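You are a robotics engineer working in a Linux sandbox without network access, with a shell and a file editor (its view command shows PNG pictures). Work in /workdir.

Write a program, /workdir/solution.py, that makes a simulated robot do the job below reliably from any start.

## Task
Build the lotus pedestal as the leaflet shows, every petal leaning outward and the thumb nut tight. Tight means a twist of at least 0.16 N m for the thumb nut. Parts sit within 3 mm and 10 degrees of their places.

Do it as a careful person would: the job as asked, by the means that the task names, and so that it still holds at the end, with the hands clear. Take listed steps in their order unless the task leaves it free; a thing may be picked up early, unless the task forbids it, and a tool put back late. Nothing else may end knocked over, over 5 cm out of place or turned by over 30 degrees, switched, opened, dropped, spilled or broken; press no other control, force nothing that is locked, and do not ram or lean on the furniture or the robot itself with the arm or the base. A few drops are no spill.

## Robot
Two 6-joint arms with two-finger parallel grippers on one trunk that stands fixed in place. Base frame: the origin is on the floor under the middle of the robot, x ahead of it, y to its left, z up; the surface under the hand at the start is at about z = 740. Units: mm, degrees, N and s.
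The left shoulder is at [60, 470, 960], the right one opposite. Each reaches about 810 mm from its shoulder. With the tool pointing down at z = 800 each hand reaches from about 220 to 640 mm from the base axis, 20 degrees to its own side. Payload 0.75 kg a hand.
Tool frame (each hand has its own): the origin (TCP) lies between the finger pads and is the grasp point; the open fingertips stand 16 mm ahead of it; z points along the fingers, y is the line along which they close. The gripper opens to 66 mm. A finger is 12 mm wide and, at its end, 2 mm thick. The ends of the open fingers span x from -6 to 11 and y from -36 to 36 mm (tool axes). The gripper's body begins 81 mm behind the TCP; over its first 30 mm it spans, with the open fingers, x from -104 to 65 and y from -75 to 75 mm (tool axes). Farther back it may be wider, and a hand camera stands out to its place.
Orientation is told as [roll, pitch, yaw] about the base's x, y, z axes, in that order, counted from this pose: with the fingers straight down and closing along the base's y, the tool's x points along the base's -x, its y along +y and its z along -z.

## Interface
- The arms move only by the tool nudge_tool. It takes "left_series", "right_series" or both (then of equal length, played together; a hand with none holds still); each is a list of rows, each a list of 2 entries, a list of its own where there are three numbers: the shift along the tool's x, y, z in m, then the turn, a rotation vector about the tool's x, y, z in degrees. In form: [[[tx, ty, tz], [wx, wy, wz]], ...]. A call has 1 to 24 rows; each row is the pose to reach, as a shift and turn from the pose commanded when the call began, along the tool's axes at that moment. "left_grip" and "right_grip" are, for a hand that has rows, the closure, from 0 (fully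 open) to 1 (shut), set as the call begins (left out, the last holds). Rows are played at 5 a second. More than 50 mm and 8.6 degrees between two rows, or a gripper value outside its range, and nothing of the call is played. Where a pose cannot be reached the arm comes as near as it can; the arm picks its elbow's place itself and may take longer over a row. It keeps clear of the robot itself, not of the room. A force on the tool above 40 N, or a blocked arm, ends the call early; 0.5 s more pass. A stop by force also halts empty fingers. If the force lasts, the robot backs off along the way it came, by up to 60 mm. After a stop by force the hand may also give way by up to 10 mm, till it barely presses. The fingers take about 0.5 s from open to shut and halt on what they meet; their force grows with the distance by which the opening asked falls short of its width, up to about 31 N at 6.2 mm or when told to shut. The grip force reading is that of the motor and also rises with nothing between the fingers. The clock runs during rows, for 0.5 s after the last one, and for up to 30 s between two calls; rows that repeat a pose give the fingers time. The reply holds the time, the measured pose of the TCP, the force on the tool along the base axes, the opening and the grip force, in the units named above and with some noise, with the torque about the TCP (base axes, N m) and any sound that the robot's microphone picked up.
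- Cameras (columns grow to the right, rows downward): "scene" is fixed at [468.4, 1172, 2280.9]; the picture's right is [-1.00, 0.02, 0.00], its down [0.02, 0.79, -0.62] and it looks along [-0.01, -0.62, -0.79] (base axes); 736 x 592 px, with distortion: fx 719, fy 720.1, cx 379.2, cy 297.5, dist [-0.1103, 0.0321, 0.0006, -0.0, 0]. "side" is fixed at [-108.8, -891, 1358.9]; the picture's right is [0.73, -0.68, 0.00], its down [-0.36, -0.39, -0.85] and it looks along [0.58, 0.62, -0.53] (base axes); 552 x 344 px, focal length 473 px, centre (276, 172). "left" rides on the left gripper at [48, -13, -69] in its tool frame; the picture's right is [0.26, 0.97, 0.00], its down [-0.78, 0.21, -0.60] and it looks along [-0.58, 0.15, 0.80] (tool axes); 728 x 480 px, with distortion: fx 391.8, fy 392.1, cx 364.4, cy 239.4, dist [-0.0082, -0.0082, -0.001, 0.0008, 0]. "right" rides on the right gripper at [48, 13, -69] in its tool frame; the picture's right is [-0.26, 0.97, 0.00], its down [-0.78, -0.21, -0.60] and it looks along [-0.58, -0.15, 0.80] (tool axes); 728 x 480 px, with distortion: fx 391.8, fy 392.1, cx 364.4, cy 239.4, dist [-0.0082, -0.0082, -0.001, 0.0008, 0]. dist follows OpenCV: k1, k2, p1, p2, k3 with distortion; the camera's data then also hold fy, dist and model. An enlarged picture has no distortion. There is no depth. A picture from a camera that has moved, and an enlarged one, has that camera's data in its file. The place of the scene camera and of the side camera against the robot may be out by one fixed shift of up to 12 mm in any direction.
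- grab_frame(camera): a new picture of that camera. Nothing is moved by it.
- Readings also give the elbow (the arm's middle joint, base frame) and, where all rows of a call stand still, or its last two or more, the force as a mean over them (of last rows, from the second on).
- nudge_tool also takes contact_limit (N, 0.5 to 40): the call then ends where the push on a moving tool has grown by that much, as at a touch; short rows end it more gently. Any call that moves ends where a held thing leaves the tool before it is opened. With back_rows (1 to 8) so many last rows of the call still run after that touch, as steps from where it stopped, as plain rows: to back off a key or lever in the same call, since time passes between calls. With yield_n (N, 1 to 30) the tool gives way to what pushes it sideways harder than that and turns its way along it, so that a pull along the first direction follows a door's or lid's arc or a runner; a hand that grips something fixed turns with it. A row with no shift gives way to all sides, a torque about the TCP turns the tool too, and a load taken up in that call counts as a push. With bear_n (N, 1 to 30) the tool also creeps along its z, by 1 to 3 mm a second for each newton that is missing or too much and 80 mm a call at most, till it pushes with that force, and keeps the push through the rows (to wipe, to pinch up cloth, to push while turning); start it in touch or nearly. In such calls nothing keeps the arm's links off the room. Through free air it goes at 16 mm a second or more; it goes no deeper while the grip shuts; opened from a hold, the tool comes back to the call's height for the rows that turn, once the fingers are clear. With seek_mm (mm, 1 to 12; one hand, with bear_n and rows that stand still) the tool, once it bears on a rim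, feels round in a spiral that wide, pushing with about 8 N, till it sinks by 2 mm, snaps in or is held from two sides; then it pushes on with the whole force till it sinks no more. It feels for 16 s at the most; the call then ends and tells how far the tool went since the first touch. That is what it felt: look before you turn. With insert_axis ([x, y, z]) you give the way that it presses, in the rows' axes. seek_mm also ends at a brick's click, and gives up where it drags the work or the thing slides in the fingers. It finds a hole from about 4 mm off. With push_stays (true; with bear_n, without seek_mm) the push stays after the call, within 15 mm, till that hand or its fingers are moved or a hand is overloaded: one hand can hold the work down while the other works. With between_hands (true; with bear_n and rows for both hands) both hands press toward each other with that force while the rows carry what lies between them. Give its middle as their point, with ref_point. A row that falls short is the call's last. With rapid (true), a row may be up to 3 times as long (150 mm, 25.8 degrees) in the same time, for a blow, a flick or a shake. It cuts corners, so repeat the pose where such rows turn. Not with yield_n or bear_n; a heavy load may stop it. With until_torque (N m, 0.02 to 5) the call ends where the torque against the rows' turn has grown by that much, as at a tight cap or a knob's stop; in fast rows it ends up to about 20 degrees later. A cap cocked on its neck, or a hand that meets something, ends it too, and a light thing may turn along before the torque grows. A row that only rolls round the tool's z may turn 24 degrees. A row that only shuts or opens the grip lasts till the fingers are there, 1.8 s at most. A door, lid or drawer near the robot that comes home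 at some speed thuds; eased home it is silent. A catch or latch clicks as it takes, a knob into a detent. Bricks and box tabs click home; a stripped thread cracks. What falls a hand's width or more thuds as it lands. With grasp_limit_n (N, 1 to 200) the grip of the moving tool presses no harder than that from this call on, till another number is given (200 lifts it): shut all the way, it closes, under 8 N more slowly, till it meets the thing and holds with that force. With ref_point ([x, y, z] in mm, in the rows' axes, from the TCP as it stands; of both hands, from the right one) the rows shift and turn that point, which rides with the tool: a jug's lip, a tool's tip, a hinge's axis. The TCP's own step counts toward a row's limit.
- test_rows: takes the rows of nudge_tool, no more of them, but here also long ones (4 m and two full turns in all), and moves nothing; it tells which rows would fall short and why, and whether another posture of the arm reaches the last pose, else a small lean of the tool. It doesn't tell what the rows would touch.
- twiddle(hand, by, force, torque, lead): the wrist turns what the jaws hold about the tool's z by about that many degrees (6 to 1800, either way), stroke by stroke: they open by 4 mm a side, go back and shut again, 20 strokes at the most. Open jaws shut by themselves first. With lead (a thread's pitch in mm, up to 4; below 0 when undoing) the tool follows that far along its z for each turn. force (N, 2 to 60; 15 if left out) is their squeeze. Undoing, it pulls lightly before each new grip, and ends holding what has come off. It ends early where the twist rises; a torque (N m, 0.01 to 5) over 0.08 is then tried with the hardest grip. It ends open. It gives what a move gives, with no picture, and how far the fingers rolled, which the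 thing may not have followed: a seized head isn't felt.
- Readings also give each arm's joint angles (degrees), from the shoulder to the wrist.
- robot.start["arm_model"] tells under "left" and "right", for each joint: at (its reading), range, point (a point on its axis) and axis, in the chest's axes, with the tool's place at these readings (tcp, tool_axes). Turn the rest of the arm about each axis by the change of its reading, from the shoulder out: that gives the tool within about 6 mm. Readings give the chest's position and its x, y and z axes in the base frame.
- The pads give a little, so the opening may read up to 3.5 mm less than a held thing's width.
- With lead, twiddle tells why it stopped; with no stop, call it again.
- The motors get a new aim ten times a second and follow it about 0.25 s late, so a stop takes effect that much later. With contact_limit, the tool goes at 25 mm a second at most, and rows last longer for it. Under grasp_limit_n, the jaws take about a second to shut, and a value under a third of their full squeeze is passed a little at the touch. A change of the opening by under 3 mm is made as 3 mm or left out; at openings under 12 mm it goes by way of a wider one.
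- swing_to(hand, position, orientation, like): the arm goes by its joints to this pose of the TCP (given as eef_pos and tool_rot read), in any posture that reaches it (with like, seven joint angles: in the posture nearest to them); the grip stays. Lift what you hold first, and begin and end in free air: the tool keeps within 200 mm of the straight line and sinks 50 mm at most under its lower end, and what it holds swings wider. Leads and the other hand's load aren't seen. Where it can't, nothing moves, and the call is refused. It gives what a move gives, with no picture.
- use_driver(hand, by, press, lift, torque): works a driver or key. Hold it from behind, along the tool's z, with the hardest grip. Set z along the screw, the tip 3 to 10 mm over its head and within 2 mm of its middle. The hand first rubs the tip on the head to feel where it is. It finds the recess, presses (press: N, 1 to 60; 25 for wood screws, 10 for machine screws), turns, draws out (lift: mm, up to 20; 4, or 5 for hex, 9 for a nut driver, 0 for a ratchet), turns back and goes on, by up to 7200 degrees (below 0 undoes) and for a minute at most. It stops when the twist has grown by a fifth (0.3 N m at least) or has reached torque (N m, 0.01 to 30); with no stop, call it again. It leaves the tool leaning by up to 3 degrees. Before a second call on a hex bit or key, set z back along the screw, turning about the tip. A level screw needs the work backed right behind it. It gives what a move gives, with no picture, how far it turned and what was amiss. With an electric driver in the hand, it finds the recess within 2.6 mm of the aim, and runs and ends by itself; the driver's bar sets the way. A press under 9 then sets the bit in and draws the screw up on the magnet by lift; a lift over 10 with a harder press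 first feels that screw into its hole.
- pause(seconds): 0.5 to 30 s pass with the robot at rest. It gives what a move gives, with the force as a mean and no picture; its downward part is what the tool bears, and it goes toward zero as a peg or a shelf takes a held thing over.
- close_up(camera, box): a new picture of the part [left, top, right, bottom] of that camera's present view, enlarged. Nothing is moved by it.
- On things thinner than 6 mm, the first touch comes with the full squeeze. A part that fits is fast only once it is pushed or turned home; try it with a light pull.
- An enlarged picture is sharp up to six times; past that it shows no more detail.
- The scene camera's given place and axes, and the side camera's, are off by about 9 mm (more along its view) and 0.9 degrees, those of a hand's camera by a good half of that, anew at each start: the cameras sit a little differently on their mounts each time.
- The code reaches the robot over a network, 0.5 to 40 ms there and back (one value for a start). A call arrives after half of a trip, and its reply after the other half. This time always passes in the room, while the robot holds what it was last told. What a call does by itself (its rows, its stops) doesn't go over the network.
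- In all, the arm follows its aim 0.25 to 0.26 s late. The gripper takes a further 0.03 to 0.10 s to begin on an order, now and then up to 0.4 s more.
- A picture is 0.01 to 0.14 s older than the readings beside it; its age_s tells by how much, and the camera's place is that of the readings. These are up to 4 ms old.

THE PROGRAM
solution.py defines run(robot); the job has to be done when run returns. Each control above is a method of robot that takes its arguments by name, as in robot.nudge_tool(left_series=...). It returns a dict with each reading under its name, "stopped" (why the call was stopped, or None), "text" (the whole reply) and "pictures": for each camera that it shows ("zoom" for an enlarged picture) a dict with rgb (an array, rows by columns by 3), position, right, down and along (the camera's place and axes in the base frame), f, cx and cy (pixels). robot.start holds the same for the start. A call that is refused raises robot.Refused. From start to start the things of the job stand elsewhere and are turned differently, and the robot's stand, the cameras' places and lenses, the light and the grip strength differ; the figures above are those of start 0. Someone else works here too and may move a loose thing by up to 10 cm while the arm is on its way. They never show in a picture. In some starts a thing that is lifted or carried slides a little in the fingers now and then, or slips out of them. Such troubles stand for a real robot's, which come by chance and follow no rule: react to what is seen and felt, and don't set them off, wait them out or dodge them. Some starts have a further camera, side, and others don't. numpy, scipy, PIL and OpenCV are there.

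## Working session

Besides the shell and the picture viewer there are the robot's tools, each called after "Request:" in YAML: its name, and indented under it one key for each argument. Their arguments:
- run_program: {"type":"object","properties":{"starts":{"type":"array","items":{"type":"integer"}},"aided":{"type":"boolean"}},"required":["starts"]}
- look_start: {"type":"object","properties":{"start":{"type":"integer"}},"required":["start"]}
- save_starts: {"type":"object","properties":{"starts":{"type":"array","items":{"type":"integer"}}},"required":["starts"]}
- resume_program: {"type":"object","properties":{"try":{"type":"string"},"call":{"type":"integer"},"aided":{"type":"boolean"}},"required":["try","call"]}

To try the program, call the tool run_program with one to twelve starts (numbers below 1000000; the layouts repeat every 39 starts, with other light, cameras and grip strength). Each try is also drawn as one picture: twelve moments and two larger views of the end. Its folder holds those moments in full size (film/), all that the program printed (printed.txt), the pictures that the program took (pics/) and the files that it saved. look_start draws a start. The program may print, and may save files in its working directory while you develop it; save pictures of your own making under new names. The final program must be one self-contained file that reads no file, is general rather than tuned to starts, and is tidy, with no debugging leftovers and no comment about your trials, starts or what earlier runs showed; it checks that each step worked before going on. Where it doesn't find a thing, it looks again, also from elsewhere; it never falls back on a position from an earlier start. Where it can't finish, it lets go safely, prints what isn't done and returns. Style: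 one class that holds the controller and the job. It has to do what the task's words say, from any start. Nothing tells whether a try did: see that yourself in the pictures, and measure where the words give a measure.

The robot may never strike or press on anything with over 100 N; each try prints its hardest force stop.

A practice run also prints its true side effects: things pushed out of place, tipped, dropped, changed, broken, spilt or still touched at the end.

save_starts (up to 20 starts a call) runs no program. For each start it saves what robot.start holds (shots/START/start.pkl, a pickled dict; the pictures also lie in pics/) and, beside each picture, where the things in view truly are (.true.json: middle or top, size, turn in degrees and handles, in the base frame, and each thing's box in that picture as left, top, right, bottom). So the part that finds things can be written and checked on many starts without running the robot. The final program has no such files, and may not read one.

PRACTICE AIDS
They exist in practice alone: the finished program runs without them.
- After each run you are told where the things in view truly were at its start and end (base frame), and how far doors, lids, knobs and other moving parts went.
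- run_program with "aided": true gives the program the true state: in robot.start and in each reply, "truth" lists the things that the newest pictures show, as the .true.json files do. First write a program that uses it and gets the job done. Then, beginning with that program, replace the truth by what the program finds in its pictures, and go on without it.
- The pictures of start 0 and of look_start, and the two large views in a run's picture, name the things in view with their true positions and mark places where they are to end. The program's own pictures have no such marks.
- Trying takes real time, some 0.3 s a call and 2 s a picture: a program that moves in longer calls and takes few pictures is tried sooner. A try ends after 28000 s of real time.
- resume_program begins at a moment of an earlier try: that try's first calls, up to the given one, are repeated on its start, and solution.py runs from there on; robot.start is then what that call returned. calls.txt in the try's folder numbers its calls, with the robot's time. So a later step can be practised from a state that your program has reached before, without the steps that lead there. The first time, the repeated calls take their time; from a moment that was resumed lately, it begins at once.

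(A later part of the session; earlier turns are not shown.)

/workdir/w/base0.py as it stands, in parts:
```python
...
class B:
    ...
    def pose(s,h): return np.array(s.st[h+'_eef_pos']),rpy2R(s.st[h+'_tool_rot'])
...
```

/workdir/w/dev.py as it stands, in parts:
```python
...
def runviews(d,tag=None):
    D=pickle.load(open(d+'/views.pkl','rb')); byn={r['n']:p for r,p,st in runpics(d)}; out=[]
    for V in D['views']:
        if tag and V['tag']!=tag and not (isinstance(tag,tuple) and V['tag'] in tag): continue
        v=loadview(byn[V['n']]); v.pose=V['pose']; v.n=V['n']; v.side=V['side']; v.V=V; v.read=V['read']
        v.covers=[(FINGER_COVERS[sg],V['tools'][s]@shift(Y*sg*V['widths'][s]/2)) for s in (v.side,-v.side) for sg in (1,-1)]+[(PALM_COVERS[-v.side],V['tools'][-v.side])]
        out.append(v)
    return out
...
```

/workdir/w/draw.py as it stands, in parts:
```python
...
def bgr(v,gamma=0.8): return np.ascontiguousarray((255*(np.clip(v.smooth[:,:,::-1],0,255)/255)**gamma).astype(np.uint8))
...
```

View /tmp/m.png

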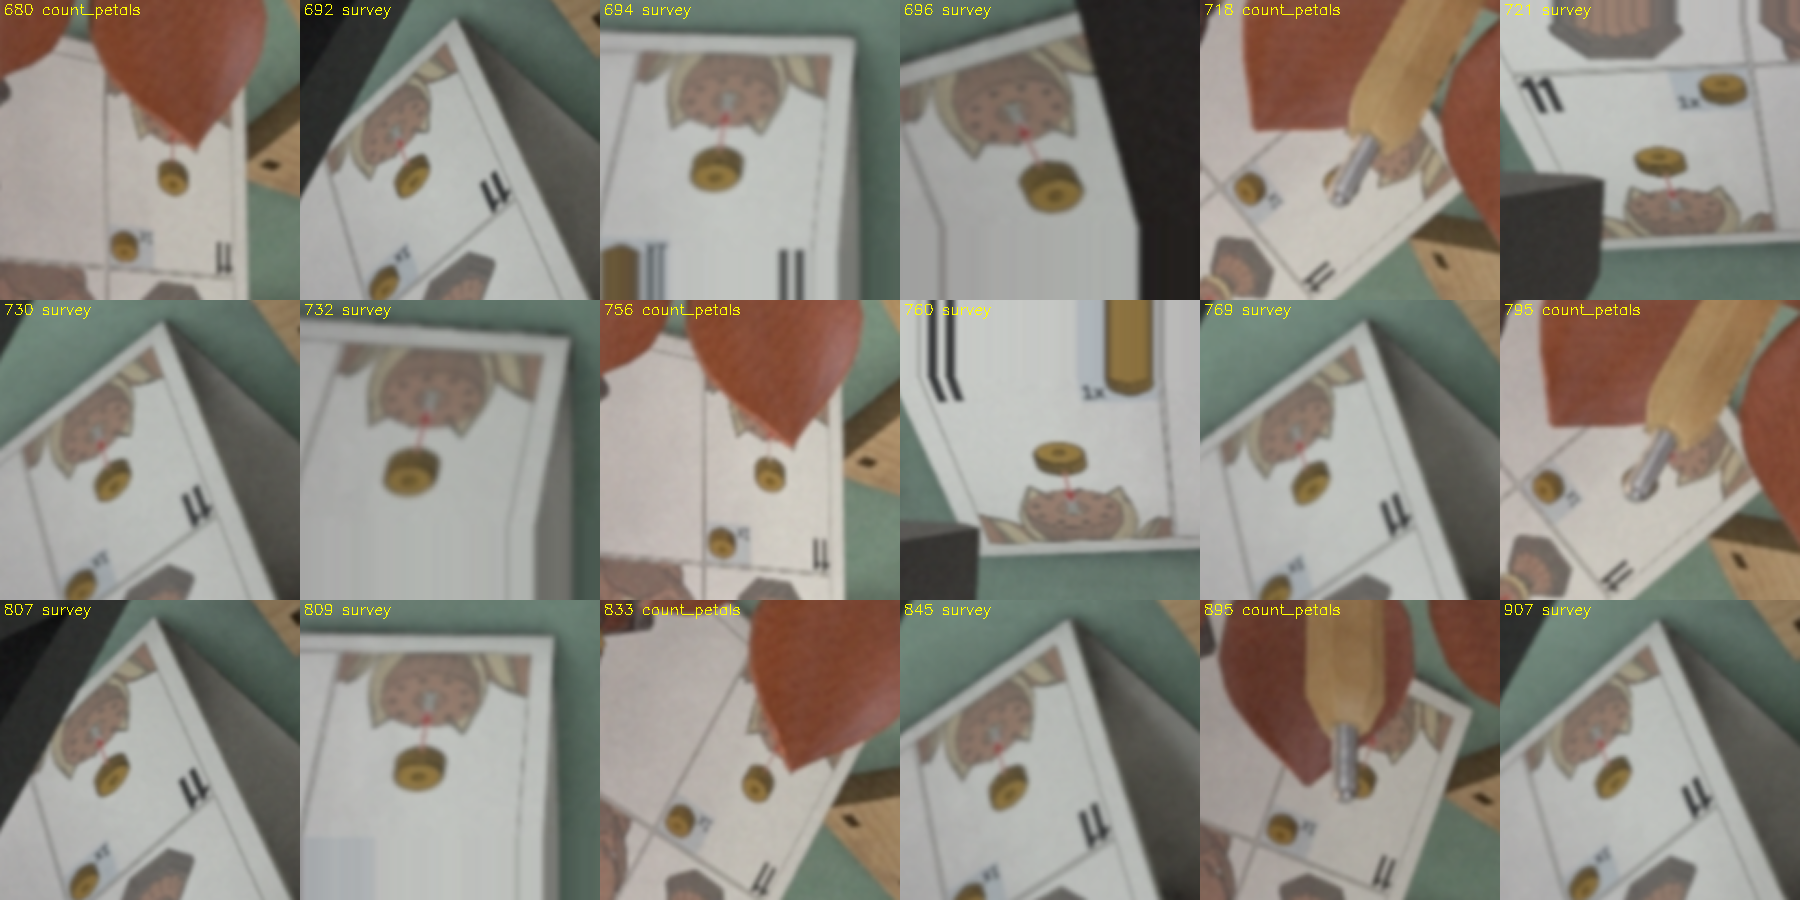

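```bash
cd /workdir && sed -n 118,140p src/c_parts.py; python3 - <<'E'
exec(open('/workdir/w/dev.py').read())
vs=runviews('/workdir/runs/035_start5')
for v in vs:
    if v.n in (692,730,769,807,845,907): print(v.n,v.pose[:3,3].round(0))
ims=[bgr(v) for v in vs if v.n in (692,769,807,845)]
ims=[np.clip(((im/255.)**0.6)*255,0,255).astype(np.uint8) for im in ims]
cv2.imwrite('/tmp/m.png',np.vstack([np.hstack(ims[:2]),np.hstack(ims[2:])]))
E
```

```text
                         [9.2, 18.1, 23.1, 26.1, 27.3, 26.7, 23.4, 16.8, 8.5, 0.6], 6.2,
                         {0: 0.0, 15: 0.2, 30: 0.5, 45: 1.4, 57: 2.6})
SMALL_PETAL = make_petal("small petal", -1, warmth, NARROW_RING, 29.5, 53.0, 10.9, 3.2,
                         [6.8, 12.0, 15.1, 17.0, 17.9, 17.4, 15.3, 11.1, 5.6, 0.5], 4.2,
                         {0: 0.0, 15: 0.5, 30: 0.3, 45: 2.6})
LOOSE = [SKIRT, BEAD, PLATE, WIDE_RING, NARROW_RING, COLLAR, POD, NUT, LARGE_PETAL, SMALL_PETAL]
STACK = [SKIRT, BEAD, PLATE, WIDE_RING, NARROW_RING, COLLAR, POD, NUT]
LEVELS = dict(zip([kind.name for kind in STACK], np.cumsum([26] + [kind.height for kind in STACK])))
POST_TOP, TENON = 209.0, 10.5
PETALS = [LARGE_PETAL, SMALL_PETAL]
STEPS = [SKIRT, BEAD, PLATE, WIDE_RING, LARGE_PETAL, NARROW_RING, COLLAR, SMALL_PETAL, POD, NUT]
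RACKS = [make_rack("large rack", 194, 81, 13.6), make_rack("small rack", 156, 62, 11.6)]
LEAFLET = Record(name="leaflet", tint=not_green, count=1,
                 shape=make_shape(loft([rectangle((0, 191), 423, 0), rectangle((148, 150), 423, 255)])),
                 solid=make_solid(block((0, 191), 423, (-8, -3)),
                                  loft([rectangle((0, 7), 423, 0), rectangle((148, 155), 423, 255)]),
                                  loft([rectangle((7, 184), 262, 0), rectangle((150, 155), 262, 255)]), spacing=14))
WALL_SOLID = make_solid(block((0, 300), 2400, (-200, 900)), spacing=600)
PLATFORM_SOLID = make_solid(block((-300, 177), 1220, (700, 864)), spacing=40)


def make_finger(sign, margin=0.0):
    """The finger on the side of sign * y, with its tip's inner face at y = 0."""
692 [ 551.  368. 1063.]
730 [ 498.  405. 1089.]
769 [ 484.  419. 1075.]
807 [ 562.  360. 1057.]
845 [ 474.  430. 1058.]
907 [ 523.  385. 1083.]
```

View /tmp/m.png

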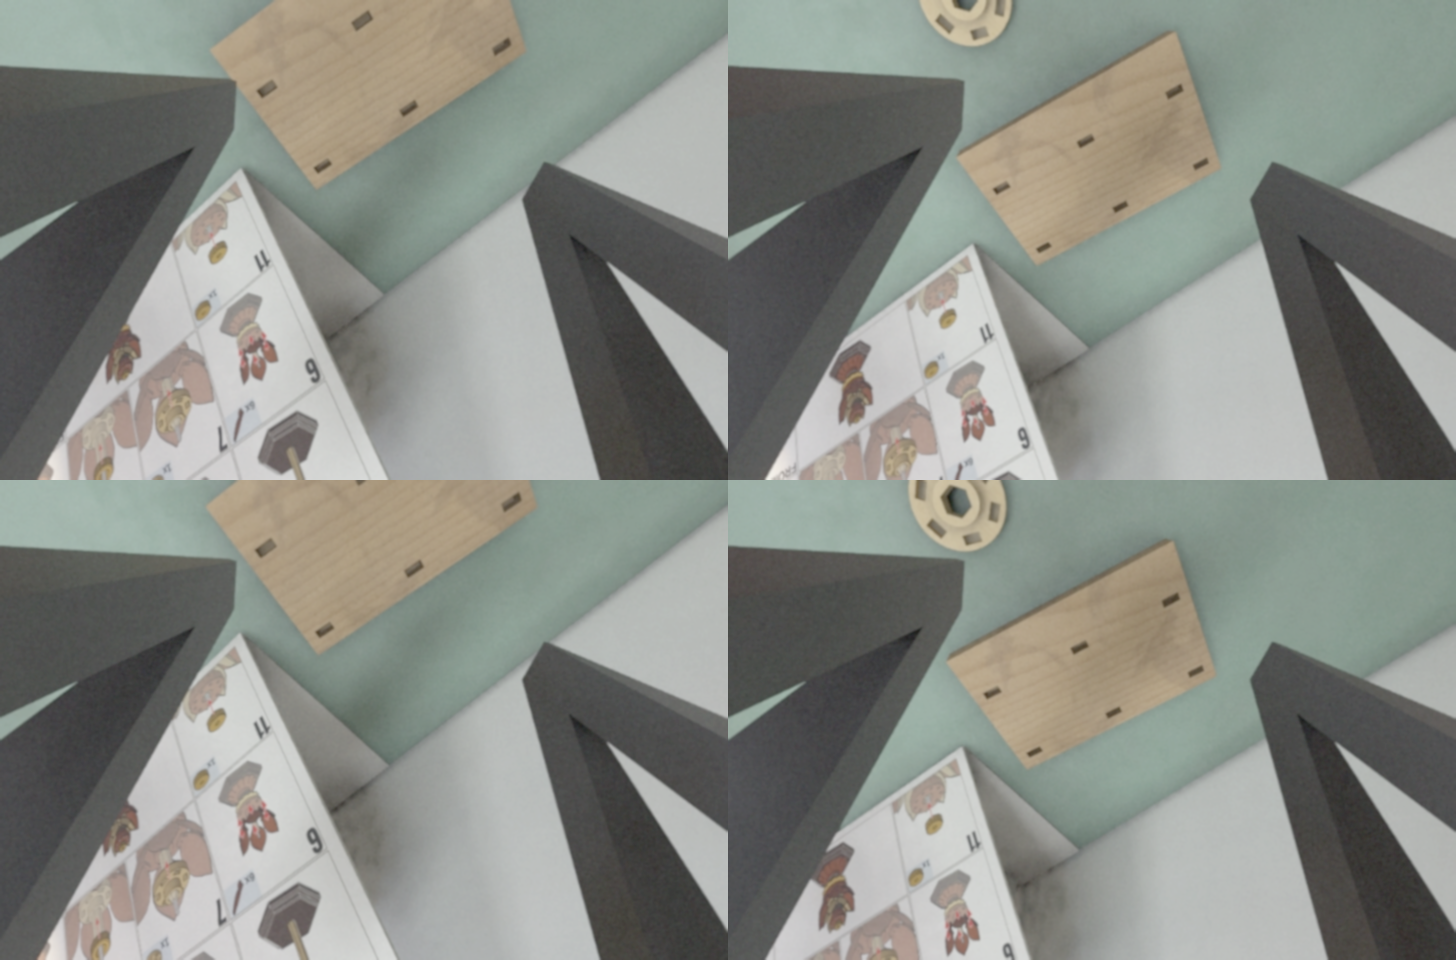

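View /workdir/runs/035_start5/film.png

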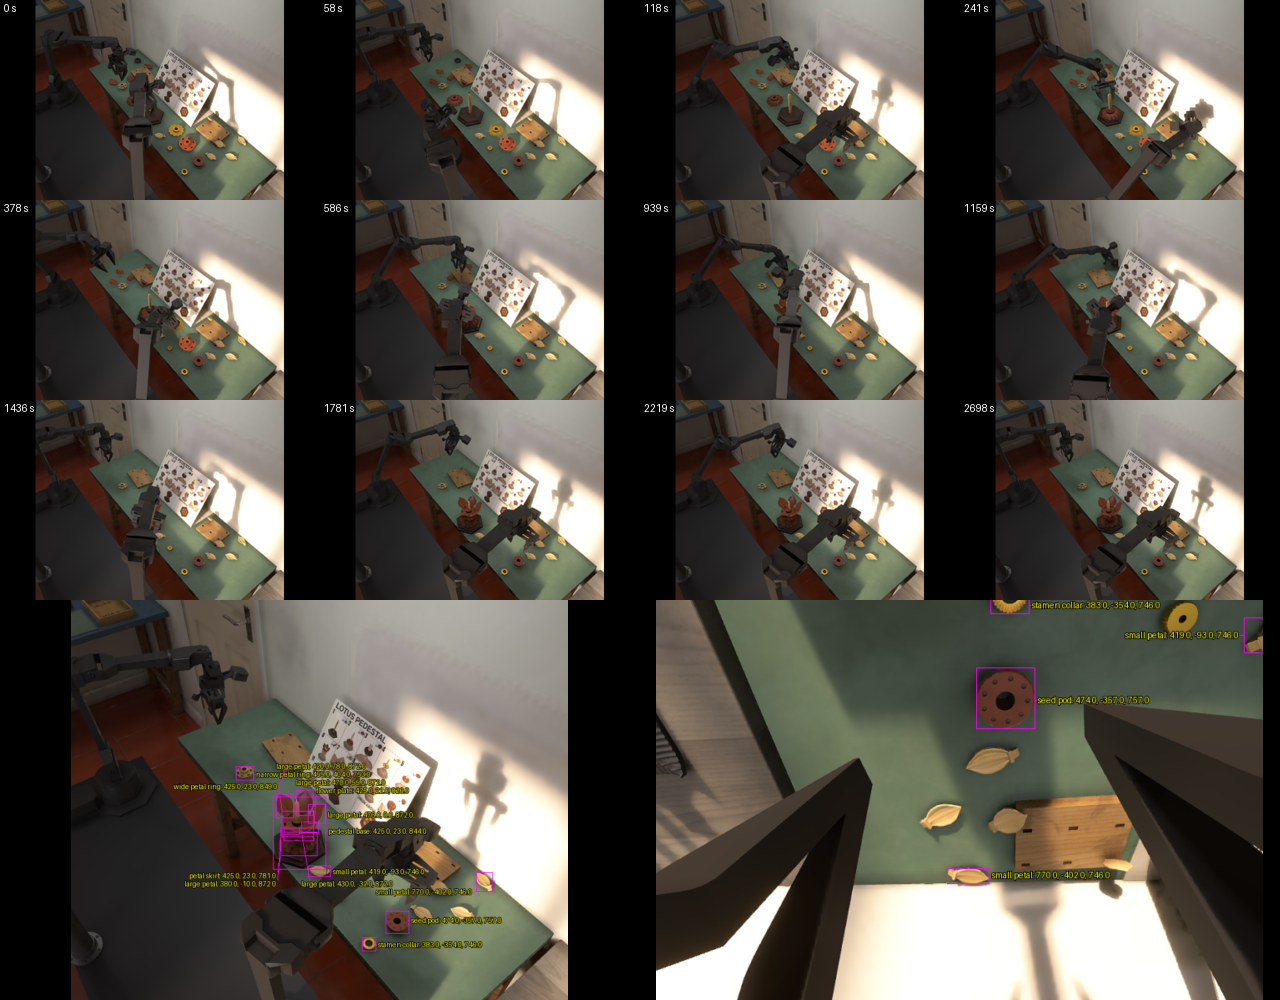

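```bash
cd /workdir && grep -h -E "put_back|widen_gap|slide_rack" runs/035_start*/log.txt | grep -v -- "-> False" | cut -c1-170 | head -40; python3 w/lint.py
```

```text
[376 618s]  > slide_rack left large rack@[646.4 284.2 740.2] -33.71
[851 1382s]  > slide_rack right small rack@[656.2 -397.5 740.2] -33.48
[1192 1980s] > put_back large rack@[619.3 286.7 740.4]
[1209 2004s]  > slide_rack left large rack@[619.9 288.0 740.1] 26.99
[1232 2038s] > put_back small rack@[607.8 -395.6 739.6]
[1249 2064s]  > slide_rack right small rack@[608.5 -395.2 739.8] 35.00
[759 1161s]  > slide_rack right small rack@[560.5 -387.3 740.4] -34.00
[1037 1595s] > put_back small rack@[526.3 -388.5 740.4]
[1054 1624s]  > slide_rack right small rack@[525.6 -388.2 740.5] 35.00
[767 1203s]  > slide_rack right small rack@[573.2 -333.0 739.9] -32.52
[1187 1774s] > put_back small rack@[541.4 -331.5 739.8]
[1204 1800s]  > slide_rack right small rack@[542.0 -333.2 739.5] 29.34
[425 714s]  > slide_rack left large rack@[517.9 247.7 739.6] -32.29
[1111 1787s] > put_back large rack@[487.8 241.4 739.7]
[1128 1812s]  > slide_rack left large rack@[486.6 242.1 739.4] 33.42
[474 768s]  > slide_rack left large rack@[563.2 353.9 740.5] -33.07
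[916 1460s]  > slide_rack right small rack@[565.6 -334.3 739.6] -33.30
[1178 1844s] > put_back large rack@[531.9 355.9 740.6]
[1195 1871s]  > slide_rack left large rack@[531.7 354.3 740.6] 31.39
[1217 1905s] > put_back small rack@[532.9 -333.0 739.6]
[1234 1931s]  > slide_rack right small rack@[533.6 -333.8 739.6] 31.46
[595 953s]  > slide_rack left large rack@[599.7 407.5 740.1] -34.73
[944 1570s]  > slide_rack right small rack@[618.5 -276.7 740.6] -34.39
[1407 2306s] > put_back large rack@[567.6 410.5 740.3]
[1424 2331s]  > slide_rack left large rack@[567.6 410.7 740.3] 32.25
[1446 2364s] > put_back small rack@[589.6 -278.7 740.5]
[1463 2390s]  > slide_rack right small rack@[589.4 -277.6 740.9] 29.47
[761 1181s]  > slide_rack right small rack@[617.9 -282.7 741.3] -33.73
[1051 1643s] > put_back small rack@[586.5 -284.8 740.3]
[1069 1670s]  > slide_rack right small rack@[585.8 -283.7 741.2] 33.27
[481 819s]  > slide_rack left large rack@[553.7 419.4 738.9] -34.00
[881 1522s]  > slide_rack right small rack@[549.5 -283.2 740.3] -31.39
[1129 1914s] > put_back large rack@[518.1 424.0 739.5]
[1147 1941s]  > slide_rack left large rack@[519.7 421.3 739.6] 32.98
[1169 1974s] > put_back small rack@[517.1 -278.8 740.1]
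[1186 2002s]  > slide_rack right small rack@[518.4 -277.9 739.7] 31.53
[362 586s]  > slide_rack left large rack@[564.7 257.5 740.0] -33.61
[993 1543s] > put_back large rack@[537.2 258.3 740.4]
[1011 1569s]  > slide_rack left large rack@[536.8 257.9 740.5] 28.94
[532 924s]  > slide_rack left large rack@[637.5 394.0 740.7] -31.69
undefined []
unused ['LotusBuilder']
self? set() unused methods {'build'}
long 9 lines 2731
```

```bash
cd /workdir && cat src/a_geom.py src/b_mesh.py src/c_parts.py
```

```text
"""Builds the lotus pedestal with two arms and their hand cameras."""
from functools import lru_cache
from itertools import islice, product
from types import SimpleNamespace as Record

import cv2
import numpy as np

cv2.setNumThreads(1)

X, Y, Z = np.eye(3)
TABLE = 740.0


def need(condition, trouble):
    """Breaks off the present step unless the condition holds."""
    if not condition:
        raise RuntimeError(trouble)
    return condition


# ---------------------------------------------------------------- geometry
# Poses are 4 x 4 matrices. Lengths are in mm and angles in degrees.

def norm(v):
    return float(np.linalg.norm(v))


def unit(v):
    return np.asarray(v, float) / norm(v)


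def cross(a, b):
    return np.array([a[1] * b[2] - a[2] * b[1], a[2] * b[0] - a[0] * b[2], a[0] * b[1] - a[1] * b[0]])


def wrap(angle, period=360.0):
    return (angle + period / 2) % period - period / 2


def bearing(v):
    return float(np.degrees(np.arctan2(v[1], v[0])))


def heading(angle, rise=0.0):
    angle, rise = np.radians([angle, rise])
    return np.array([np.cos(angle) * np.cos(rise), np.sin(angle) * np.cos(rise), np.sin(rise)])


def angle_between(a, b):
    return float(np.degrees(np.arccos(np.clip(unit(a) @ unit(b), -1, 1))))


def shift(v):
    pose = np.eye(4)
    pose[:3, 3] = v
    return pose


def turn(rotation_vector):
    pose = np.eye(4)
    pose[:3, :3] = cv2.Rodrigues(np.radians(np.asarray(rotation_vector, float)))[0]
    return pose


def turn_of(pose):
    """The rotation vector of a pose."""
    r = pose[:3, :3]
    axis = np.array([r[2, 1] - r[1, 2], r[0, 2] - r[2, 0], r[1, 0] - r[0, 1]]) / 2
    sine, cosine = norm(axis), (np.trace(r) - 1) / 2
    if cosine < -0.99:
        return np.degrees(cv2.Rodrigues(r)[0].ravel())
    return np.degrees(axis * (np.arctan2(sine, cosine) / sine if sine > 1e-9 else 1.0))


def inverse(pose):
    back = np.eye(4)
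    back[:3, :3] = pose[:3, :3].T
    back[:3, 3] = -pose[:3, :3].T @ pose[:3, 3]
    return back


def carry(pose, points):
    """Points of the pose's own frame, told in the outer frame."""
    return np.asarray(points, float) @ pose[:3, :3].T + pose[:3, 3]


def frame(origin, z_axis, x_hint):
    pose = shift(origin)
    pose[:3, 2] = unit(z_axis)
    pose[:3, 1] = unit(cross(z_axis, x_hint))
    pose[:3, 0] = cross(pose[:3, 1], pose[:3, 2])
    return pose


def moved(pose, step):
    """The pose shifted by step[:3] and turned about its own origin by step[3:]."""
    new = turn(step[3:]) @ pose
    new[:3, 3] = pose[:3, 3] + step[:3]
    return new


def step_between(a, b):
    """The step for which moved(a, step) is b."""
    return np.r_[b[:3, 3] - a[:3, 3], turn_of(b @ inverse(a))]


def upright(origin, yaw=0.0):
    return shift(origin) @ turn(Z * yaw)


def between(a, b, part):
    return moved(a, step_between(a, b) * part)


def subdivided(route, step):
    """The route, with as many points between its own that none lies more than step from the next."""
    parts = [np.linspace(a, b, 2 + int(np.abs((b - a) / step).max()))[1:] for a, b in zip(route, route[1:])]
    return np.vstack([route[:1], *parts])


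def least_squares(misfit, guess, rounds=4):
    """The values near guess for which the vector misfit(values) is shortest."""
    values = np.array(guess, float)
    for _ in range(rounds):
        here = misfit(values)
        rates = np.array([misfit(values + step) - here for step in np.eye(len(values)) * 1e-3]).T / 1e-3
        values -= np.linalg.lstsq(rates, here, rcond=None)[0]
    return values


# ---------------------------------------------------------------- meshes

def loft(rings, closed=False):
    """Vertices and triangles of a skin over counter-clockwise rings, from the bottom up.

    A closed skin returns to its first ring, which leaves a bore; else both ends get a lid.
    """
    rings = np.asarray(rings, float)
    count, n = rings.shape[:2]
    k = np.arange(n)
    faces = []
    for i in range(count if closed else count - 1):
        a, b = i * n + k, i * n + (k + 1) % n
        c, d = (i + 1) % count * n + (k + 1) % n, (i + 1) % count * n + k
        faces += [np.c_[a, b, c], np.c_[a, c, d]]
    points = rings.reshape(-1, 3)
    if not closed:
        points = np.vstack([points, rings[0].mean(0), rings[-1].mean(0)])
        top = (count - 1) * n
        faces += [np.c_[(k + 1) % n, k, np.full(n, count * n)],
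                  np.c_[top + k, top + (k + 1) % n, np.full(n, count * n + 1)]]
    return points, np.vstack(faces)


def circle(radius, z, n=36, scallop=0.0):
    """A ring of n points; scallop is the relative depth of twelve notches."""
    angle = np.arange(n) * 2 * np.pi / n
    aside = wrap(np.degrees(angle), 30) / 15
    radius = radius * (1 - scallop * (0.7 * aside ** 2 + 0.3 * aside ** 4))
    return np.c_[radius * np.cos(angle), radius * np.sin(angle), np.full(n, z)]


def hexagon(across_flats, z, n=6):
    """A hexagon with a flat toward x, as a ring of n points."""
    angle = np.arange(n) * 360.0 / n + (30.0 if n == 6 else 0.0)
    radius = across_flats / 2 / np.cos(np.radians(wrap(angle, 60)))
    return np.c_[radius * np.cos(np.radians(angle)), radius * np.sin(np.radians(angle)), np.full(n, z)]


def rectangle(x, y, z):
    """A ring with the ranges x and y; a single number is a width about zero."""
    x, y = (sorted(span) if np.ndim(span) else (-span / 2, span / 2) for span in (x, y))
    return np.array([[x[0], y[0], z], [x[1], y[0], z], [x[1], y[1], z], [x[0], y[1], z]], float)


def block(x, y, z):
    return loft([rectangle(x, y, level) for level in z])


def turned_part(profile, n=36):
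    """A round part with a bore, from its (radius, z) or (radius, z, scallop) corners."""
    return loft([circle(radius, z, n, *rest) for radius, z, *rest in profile], closed=True)


def mouth(corners):
    """A flat four-sided mark: the mouth of a slot."""
    return corners, np.array([[0, 1, 2], [0, 2, 3]])


def face_normals(points, faces):
    a, b, c = points[faces.T]
    normals = np.cross(b - a, c - a)
    return normals / np.maximum(np.linalg.norm(normals, axis=1), 1e-9)[:, None]


def make_shape(*pieces, crease=55.0):
    """A mesh with its edges; those that bend by more than crease show as lines."""
    offsets = np.cumsum([0] + [len(points) for points, _ in pieces])
    points = np.vstack([points for points, _ in pieces])
    faces = np.vstack([faces + k for (_, faces), k in zip(pieces, offsets)])
    normals = face_normals(points, faces)
    sides = {pair: index for index, (i, j, k) in enumerate(faces.tolist()) for pair in ((i, j), (j, k), (k, i))}
    rows = np.array([(i, j, face, sides.get((j, i), face)) for (i, j), face in sides.items()
                     if i < j or (j, i) not in sides])
    bend = (normals[rows[:, 2]] * normals[rows[:, 3]]).sum(1)
    return Record(points=points, faces=faces, normals=normals, levels=(normals * points[faces[:, 0]]).sum(1),
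                  edges=rows[:, :2], beside=rows[:, 2:],
                  sharp=(bend < np.cos(np.radians(crease))) | (rows[:, 2] == rows[:, 3]))


def joined(bodies):
    """One shape made of several (shape, pose) bodies."""
    parts = []
    for shape, pose in bodies:
        points, faces = (sum(len(part[k]) for part in parts) for k in (0, 1))
        normals = shape.normals @ pose[:3, :3].T
        parts.append((carry(pose, shape.points), shape.faces + points, normals, shape.levels + normals @ pose[:3, 3],
                      shape.edges + points, shape.beside + faces, shape.sharp))
    fields = "points", "faces", "normals", "levels", "edges", "beside", "sharp"
    return Record(**dict(zip(fields, map(np.concatenate, zip(*parts)))))


def shown_edges(shape, eye):
    """The edges that face the eye, and which are rims; a rim runs with the body on its left."""
    front = (shape.normals @ eye > shape.levels)[shape.beside]
    rim = front[:, 0] != front[:, 1]
    shown = rim | (shape.sharp & front[:, 0])
    return np.where(front[:, :1], shape.edges, shape.edges[:, ::-1])[shown], rim[shown]


def make_solid(*pieces, spacing=7.0):
    """Convex pieces for clearance checks: their planes, and points along their edges."""
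    planes, dots = [], []
    for points, faces in pieces:
        normals = []
        for normal in face_normals(points, faces):
            if norm(normal) > 0.5 and all(normal @ other < 0.985 for other in normals):
                normals.append(normal)
        planes.append(np.c_[normals, -(points @ np.transpose(normals)).max(0)])
        mesh = make_shape((points, faces), crease=10)
        for a, b in points[mesh.edges[mesh.sharp]]:
            dots.append(np.linspace(a, b, int(np.ceil(norm(b - a) / spacing)) + 1))
    dots = np.vstack(dots)
    dots = dots[np.unique(np.round(dots / (0.4 * spacing)), axis=0, return_index=True)[1]]
    middle = (dots.max(0) + dots.min(0)) / 2
    return Record(planes=np.vstack(planes), firsts=np.cumsum([0] + [len(p) for p in planes[:-1]]), dots=dots,
                  middle=middle, radius=np.linalg.norm(dots - middle, axis=1).max())


def distances(solid, pose, points):
    """About how far each point lies outside the solid."""
    local = carry(inverse(pose), points)
    heights = solid.planes[:, :3] @ local.T + solid.planes[:, 3:]
    return np.maximum.reduceat(heights, solid.firsts).min(0)


def gap_between(first, second, enough=40.0):
    """The gap between two (solid, pose) bodies, up to enough."""
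    gap = enough
    middles = [carry(pose, solid.middle) for solid, pose in (first, second)]
    if norm(middles[0] - middles[1]) < first[0].radius + second[0].radius + enough:
        for (solid, pose), (other, other_pose), middle in zip((first, second), (second, first), middles):
            dots = carry(other_pose, other.dots)
            dots = dots[((dots - middle) ** 2).sum(1) < (solid.radius + enough) ** 2]
            if len(dots):
                gap = min(gap, distances(solid, pose, dots).min())
    return float(gap)


# ---------------------------------------------------------------- the parts

def redness(colours):
    return np.clip((colours[..., 0] / (colours[..., 1] + 4) - 1.15) / 0.25, 0, 1)


def warmth(colours):
    """Pale wood and brass: warmer than the green table, yet not red."""
    red, green, blue = np.moveaxis(colours + 4, -1, 0)
    return (np.clip((red / green - 0.93) / 0.08, 0, 1) * np.clip((1.9 - red / green) / 0.3, 0, 1)
            * np.clip((red / blue - 0.95) / 0.15, 0, 1))


def not_green(colours):
    return np.clip(((colours[..., 0] + 4) / (colours[..., 1] + 4) - 0.9) / 0.1, 0, 1)


def drabness(colours):
    """Dark wood: neither green nor of a strong hue, or too dark to tell."""
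    hueless = np.clip((1.75 - (colours[..., 0] + 4) / (colours[..., 2] + 4)) / 0.25, 0, 1)
    return np.maximum(not_green(colours) * hueless, np.clip((42 - colours[..., 1]) / 12, 0, 1))


def greenness(colours):
    return (1 - not_green(colours)) * np.clip(((colours[..., 1] + 4) / (colours[..., 2] + 4) - 1.0) / 0.04, 0, 1)


def prism(radius, low, high):
    return loft([circle(radius, low, 12), circle(radius, high, 12)])


def make_base():
    post = loft([hexagon(16, 26), hexagon(16, 183), hexagon(8, 191.5)])
    foot = loft([hexagon(149, 0), hexagon(149, 10.5), hexagon(124.4, 10.5), hexagon(124.4, 26)])
    stud = loft([circle(3, 191.5, 12), circle(3, 208, 12), circle(2, 209, 12)])
    return Record(name="base", shape=make_shape(foot, post, stud), tint=not_green, count=1, period=60,
                  solid=make_solid(loft([hexagon(149, 0), hexagon(149, 10.5), hexagon(124.4, 26)]), post,
                                   prism(3, 191, 209)))


def make_round(name, side, tint, mesh, hull, grip, band, period=0):
    """hull lists (radius, top) steps from the bottom up.

    grip is its width and the fingertips' height from above. band is the same from below, and how far off its
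    axis: a part too wide for the jaws is taken by its wall.
    """
    lows = [0] + [top for _, top in hull]
    return Record(name=name, side=side, tint=tint, shape=make_shape(*mesh, crease=62), count=1, period=period,
                  solid=make_solid(*[prism(radius, low, top) for (radius, top), low in zip(hull, lows)]),
                  radius=max(radius for radius, _ in hull), height=lows[-1], grip=grip, band=band)


def make_ring(name, side, tint, radius, hub, height, slot_radius, slot_width, slot_yaw):
    """A petal ring; its x is toward a flat of its bore, and a slot's x points outward."""
    slots = [turn(Z * (slot_yaw + 60 * k)) @ shift([slot_radius, 0, 14]) for k in range(6)]
    body = loft([circle(radius - 6, 0), circle(radius, 5), circle(radius, 14), circle(hub, 14),
                 circle(hub, height), hexagon(16.6, height, 36), hexagon(16.6, 0, 36)], closed=True)
    mouths = [mouth(carry(slot, rectangle(6.5, slot_width, 0.02))) for slot in slots]
    band = (2 * radius, 12, 0) if radius < 32 else (radius - 6, 6.5, radius / 2 + 3)
    ring = make_round(name, side, tint, [body, *mouths], [(radius, 14), (hub, height)], (2 * hub, 17), band, 60)
    ring.slots = slots
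    return ring


def make_petal(name, side, tint, ring, lean, length, tenon, offset, half_widths, keel, risks):
    """Its origin is under its shoulder, z is along its tenon and it leans toward x.

    In the blade's frame z runs to the tip, x out of the back, and the origin is where it is widest.
    risks tells, for each skew of the jaws across its rims, how likely they are to squeeze it out.
    """
    stations = np.array([-0.02, 0.1, 0.2, 0.31, 0.42, 0.54, 0.66, 0.78, 0.89, 1.0]) * length
    depths = 1.2 + keel * np.array([0.12, 0.62, 0.82, 0.95, 1.0, 0.96, 0.82, 0.6, 0.32, 0.0])
    blade = shift(Z * 4.3) @ turn(Y * lean) @ shift([offset, 0, stations[4]])
    rings = []
    for z, width, depth in zip(stations - stations[4], half_widths, depths):
        hollow, flank = 0.35 * (depth - 1.2) - 1.2, depth - 0.2 * (depth - 1.2)
        rings.append(carry(blade, [[-1.2, width, z], [hollow, 0, z], [-1.2, -width, z], [1.2, -width, z],
                                   [flank, -width / 2, z], [depth, 0, z], [flank, width / 2, z], [1.2, width, z]]))
    shoulder = block(8.2, tenon + 5, (0, 4.3))
    peg = loft([rectangle(3.4, tenon - 2.4, -10.5), rectangle(5.8, tenon, -8.1), rectangle(5.8, tenon, 0)])
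    return Record(name=name, side=side, tint=tint, count=6, ring=ring, lean=lean, blade=blade, risks=risks,
                  outline=(stations - stations[4], half_widths), keel=1.2 + keel, thickness=2.4 + 0.65 * keel,
                  shape=make_shape(loft(rings), shoulder, peg),
                  solid=make_solid(loft(rings), shoulder, peg, spacing=5))


def make_rack(name, width, pitch, slot_width):
    """A plank with slots, in which petals stand leaning toward the robot."""
    slots = [upright([x, y, 17.5], 180) for x in (-22.2, 47.8) for y in (-pitch, 0, pitch)]
    plank = block(124, width, (0, 17.5))
    mouths = [mouth(carry(slot, rectangle(6.5, slot_width, 0.02))) for slot in slots]
    return Record(name=name, tint=warmth, count=1, slots=slots, size=(124, width), height=17.5, shape=make_shape(plank, *mouths),
                  solid=make_solid(plank, spacing=12))


BASE = make_base()
SKIRT = make_round("petal skirt", 1, redness, [turned_part(
    [(55.8, 0, 0.11), (55.8, 4, 0.11), (42, 15, 0.11), (28, 19, 0.11), (24, 19), (24, 30), (9.6, 30), (9.6, 0)], 72)],
    [(56, 9), (48, 19), (24, 30)], (48, 21), (47, 5, 31), 30)
BEAD = make_round("ribbed bead", 1, drabness, [turned_part(
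    [(18, 0), (25, 4.6), (26.7, 11), (25, 17.4), (18, 22), (9.6, 22), (9.6, 0)])], [(27, 22)],
    (53, 6.5), (53, 15.5, 0))
PLATE = make_round("flower plate", -1, warmth, [turned_part(
    [(35, 0, 0.14), (45, 4, 0.14), (45, 6, 0.14), (20, 6), (20, 17), (9.6, 17), (9.6, 0)], 72)],
    [(45, 6), (20, 17)], (40, 8.5), (36, 6, 25.5), 30)
WIDE_RING = make_ring("wide petal ring", -1, redness, 46, 17, 28, 36, 13.6, 0)
NARROW_RING = make_ring("narrow petal ring", 1, warmth, 30, 14, 26, 23, 11.6, 30)
COLLAR = make_round("stamen collar", -1, warmth, [turned_part(
    [(14.1, 0), (16.9, 2.1), (16.9, 10.9), (16.4, 11.4), (13, 12), (9.6, 12), (9.6, 0)])], [(17, 12)],
    (33.8, 3), (33.8, 9, 0))
POD = make_round("seed pod", -1, redness, [turned_part(
    [(16.8, 0), (22.5, 8), (26.8, 16), (28.2, 24), (29, 30.8), (28, 32), (9.6, 32), (9.6, 0)])],
    [(23, 9), (29, 32)], (58, 22), (58, 29.5, 0))
NUT = make_round("thumb nut", -1, warmth, [turned_part(
    [(8.9, 0), (8.9, 4), (12.5, 4), (14.2, 5.9), (14.2, 13.8), (13.3, 16), (3.4, 16), (3.4, 0)])],
    [(9, 4), (14, 16)], (28, 6), (28, 11.5, 0))
LARGE_PETAL = make_petal("large petal", 1, redness, WIDE_RING, 32.5, 65.2, 13.0, 3.05,
                         [9.2, 18.1, 23.1, 26.1, 27.3, 26.7, 23.4, 16.8, 8.5, 0.6], 6.2,
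                         {0: 0.0, 15: 0.2, 30: 0.5, 45: 1.4, 57: 2.6})
SMALL_PETAL = make_petal("small petal", -1, warmth, NARROW_RING, 29.5, 53.0, 10.9, 3.2,
                         [6.8, 12.0, 15.1, 17.0, 17.9, 17.4, 15.3, 11.1, 5.6, 0.5], 4.2,
                         {0: 0.0, 15: 0.5, 30: 0.3, 45: 2.6})
LOOSE = [SKIRT, BEAD, PLATE, WIDE_RING, NARROW_RING, COLLAR, POD, NUT, LARGE_PETAL, SMALL_PETAL]
STACK = [SKIRT, BEAD, PLATE, WIDE_RING, NARROW_RING, COLLAR, POD, NUT]
LEVELS = dict(zip([kind.name for kind in STACK], np.cumsum([26] + [kind.height for kind in STACK])))
POST_TOP, TENON = 209.0, 10.5
PETALS = [LARGE_PETAL, SMALL_PETAL]
STEPS = [SKIRT, BEAD, PLATE, WIDE_RING, LARGE_PETAL, NARROW_RING, COLLAR, SMALL_PETAL, POD, NUT]
RACKS = [make_rack("large rack", 194, 81, 13.6), make_rack("small rack", 156, 62, 11.6)]
LEAFLET = Record(name="leaflet", tint=not_green, count=1,
                 shape=make_shape(loft([rectangle((0, 191), 423, 0), rectangle((148, 150), 423, 255)])),
                 solid=make_solid(block((0, 191), 423, (-8, -3)),
                                  loft([rectangle((0, 7), 423, 0), rectangle((148, 155), 423, 255)]),
                                  loft([rectangle((7, 184), 262, 0), rectangle((150, 155), 262, 255)]), spacing=14))
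WALL_SOLID = make_solid(block((0, 300), 2400, (-200, 900)), spacing=600)
PLATFORM_SOLID = make_solid(block((-300, 177), 1220, (700, 864)), spacing=40)


def make_finger(sign, margin=0.0):
    """The finger on the side of sign * y, with its tip's inner face at y = 0."""
    sections = [(-78, -17, 19, 7.5, 26.5), (-50, -26, 31, 6.8, 25.5), (-35, -20.5, 22, 5.3, 22), (16, -1.5, 9.3, 0, 1.8)]
    return loft([rectangle((x0 - margin, x1 + margin), (sign * (y0 - margin), sign * (y1 + margin)),
                           z + margin * (z > 0)) for z, x0, x1, y0, y1 in sections])


def placed(pose, mesh):
    return carry(pose, mesh[0]), mesh[1]


def camera_mount(side):
    return frame([48, -13 * side, -68.5], [-0.577, 0.154 * side, 0.802], [0.258 * side, 0.966, 0])


def make_palm(side):
    """The rail, the wrist, the bracket, and the cameras on both sides."""
    return [block((-18, 22), 150, (-99, -77)), block((-26, 24), 52, (-215, -99)), block((-64, -26), 30, (-130, -105)),
            placed(shift([-82.3, 0, -106]) @ turn(Y * 25), block(42, 42, (-23, 0))),
            placed(camera_mount(side), block(18, 18, (-24, -4)))]


FINGER_COVERS = {sign: make_shape(make_finger(sign, 1.2)) for sign in (1, -1)}
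FINGER_SOLIDS = {sign: make_solid(make_finger(sign), spacing=5) for sign in (1, -1)}
PALM_COVERS = {side: make_shape(*make_palm(side)) for side in (1, -1)}
PALM_SOLIDS = {side: make_solid(*make_palm(side), spacing=12) for side in (1, -1)}
FOREARM_SOLID = make_solid(block(64, 70, (-30, 330)), spacing=25)


# ---------------------------------------------------------------- grasps
# A grasp's hold is the part's pose in the tool's frame. Only in a final grasp can a part be built in.

TIP = np.array([3.9, 0.0, 16.0])
STAND_OFF = 48.0
PATIENCE, TIME_LIMIT = 20, 3600.0
RACK_LEEWAY = 35.0
STROKE = 155.0
TIGHT = 0.25


def hub_hold(width_and_height, azimuth, tilt, flip=0):
    """A round part held from that azimuth, the tool leaning toward it by tilt; beyond 90 degrees, from below."""
    tool = frame([0, 0, 0], -heading(azimuth, 90 - tilt), heading(azimuth, -tilt)) @ turn(Z * flip)
    sine = np.sin(np.radians(tilt))
    tip = Z * (width_and_height[1] + 5.4 * sine * np.sign(90 - tilt)) - heading(azimuth) * 4.5 * sine
    return inverse(shift(tip - tool[:3, :3] @ TIP) @ tool)


def rim_width(kind, skew):
    """How wide a petal is for fingertips that close across it at that skew."""
    along = np.linspace(kind.outline[0][0], kind.outline[0][-1], 60)
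    rim = np.c_[along - 1, np.interp(along, *kind.outline)]
    across, aside = rim @ heading(90 - skew)[:2], rim @ heading(-skew)[:2]
    across_too, aside_too = rim * [1, -1] @ heading(90 - skew)[:2], rim * [1, -1] @ heading(-skew)[:2]
    return across[np.abs(aside) < 7].max() - across_too[np.abs(aside_too) < 7].min()


def rim_hold(kind, skew, tilt, flip, lean, depth, from_back):
    """A petal held by its two rims from its inner side or its back, the fingertips that deep beyond them.

    The tool tilts about the line along which it closes, and leans toward one of the rims.
    """
    tool = turn(X * skew) @ frame([0, 0, 0], X, -Z) @ turn(Y * tilt) @ turn(Z * flip) @ turn(X * lean)
    corner = TIP + X * 5.4 * np.clip(tool[0, 0] / 0.35, -1, 1)
    lowest = tool[0, :3] @ (TIP - corner) + 5.4 * abs(tool[0, 0])
    tool = shift(np.array([depth - lowest, 0, 1]) - tool[:3, :3] @ corner) @ tool
    return inverse(kind.blade @ turn(Z * 180 * from_back) @ tool)


def face_hold(kind, swing, flip):
    """A petal held by its two faces from its tip's side, the tool swung aside in the blade's plane."""
    tool = turn(X * swing) @ frame([0, 0, 0], -Z, Y) @ turn(Z * flip)
    pinch = np.array([kind.keel - kind.thickness / 2, 0, -3])
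    return inverse(kind.blade @ shift(pinch - tool[:3, :3] @ TIP) @ tool)


def hub_grasps(kind, tilt, flip):
    """The nut is held on the tool's own axis, about which it will be turned."""
    centring = shift(-X * TIP[0] * (kind is NUT and tilt == 0))
    return [Record(hold=centring @ hub_hold(kind.grip, azimuth, tilt, flip), width=kind.grip[0], spare=7, forces=(200,),
                   least=kind.grip[0] - 5.5, risk=0.0, style=(tilt, flip), cost=0.0, final=True)
            for azimuth in range(0, 360, 10)]


def upturned_grasps(kind):
    """For a round part that lies upside down."""
    width, _, aside = kind.band
    return [Record(hold=shift(Y * aside * sign) @ hub_hold(kind.band, azimuth, tilt, flip), width=width,
                   spare=4 if aside else 7, forces=(200,), least=width - 12, risk=0.0, style=(tilt, flip),
                   cost=(180 - tilt) / 40, final=False)
            for tilt in (180, 160, 140)[:1 if aside else 3] for flip in (0, 180) for sign in (1, -1)[:2 if aside else 1]
            for azimuth in range(0, 360, 30)]


def rim_grasps(kind, from_back, lean):
    """The more the rims lie askew to the jaws, the more lightly they are gripped."""
    widths = {skew * sign: rim_width(kind, skew) for skew in kind.risks for sign in (1, -1)}
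    depths = (3.6, 2.2) if from_back else (kind.keel - 0.8, 3.8)
    return [Record(hold=rim_hold(kind, skew, tilt, flip, lean, depth, from_back), width=width, spare=spare,
                   forces=(8, 18) if kind.risks[abs(skew)] < 0.45 else (9,), least=0.65 * width,
                   risk=kind.risks[abs(skew)] + 1.6 * bool(lean), style=(skew, tilt, flip, lean), final=False,
                   cost=kind.risks[abs(skew)] + 1.8 * bool(lean) + (tilt / 50) ** 2 + 0.4 * extra + 0.5 * (spare < 5))
            for skew, width in widths.items() for flip in (0, 180)
            for tilt in (0, 15, -15, 27, -27, 36, -36, 43, -43, 48, -48)
            for extra, depth in enumerate(depths) for spare in (6, 3.5)]


def face_grasps(kind, swings=(0, 12, -12, 24, -24)):
    return [Record(hold=face_hold(kind, swing, flip), width=kind.thickness, spare=9, forces=(200,),
                   least=0.4 * kind.thickness, risk=0.0, style=(swing, flip), final=abs(swing) < 40,
                   cost=min(abs(swing) / 30, 1.5) ** 2)
            for swing in swings for flip in (0, 180)]


def final_grasps(kind):
    if is_one_of(kind, PETALS):
        return face_grasps(kind)
    return [grasp for tilt in (0, 25) for flip in (0, 180) for grasp in hub_grasps(kind, tilt, flip)[::3]]
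```

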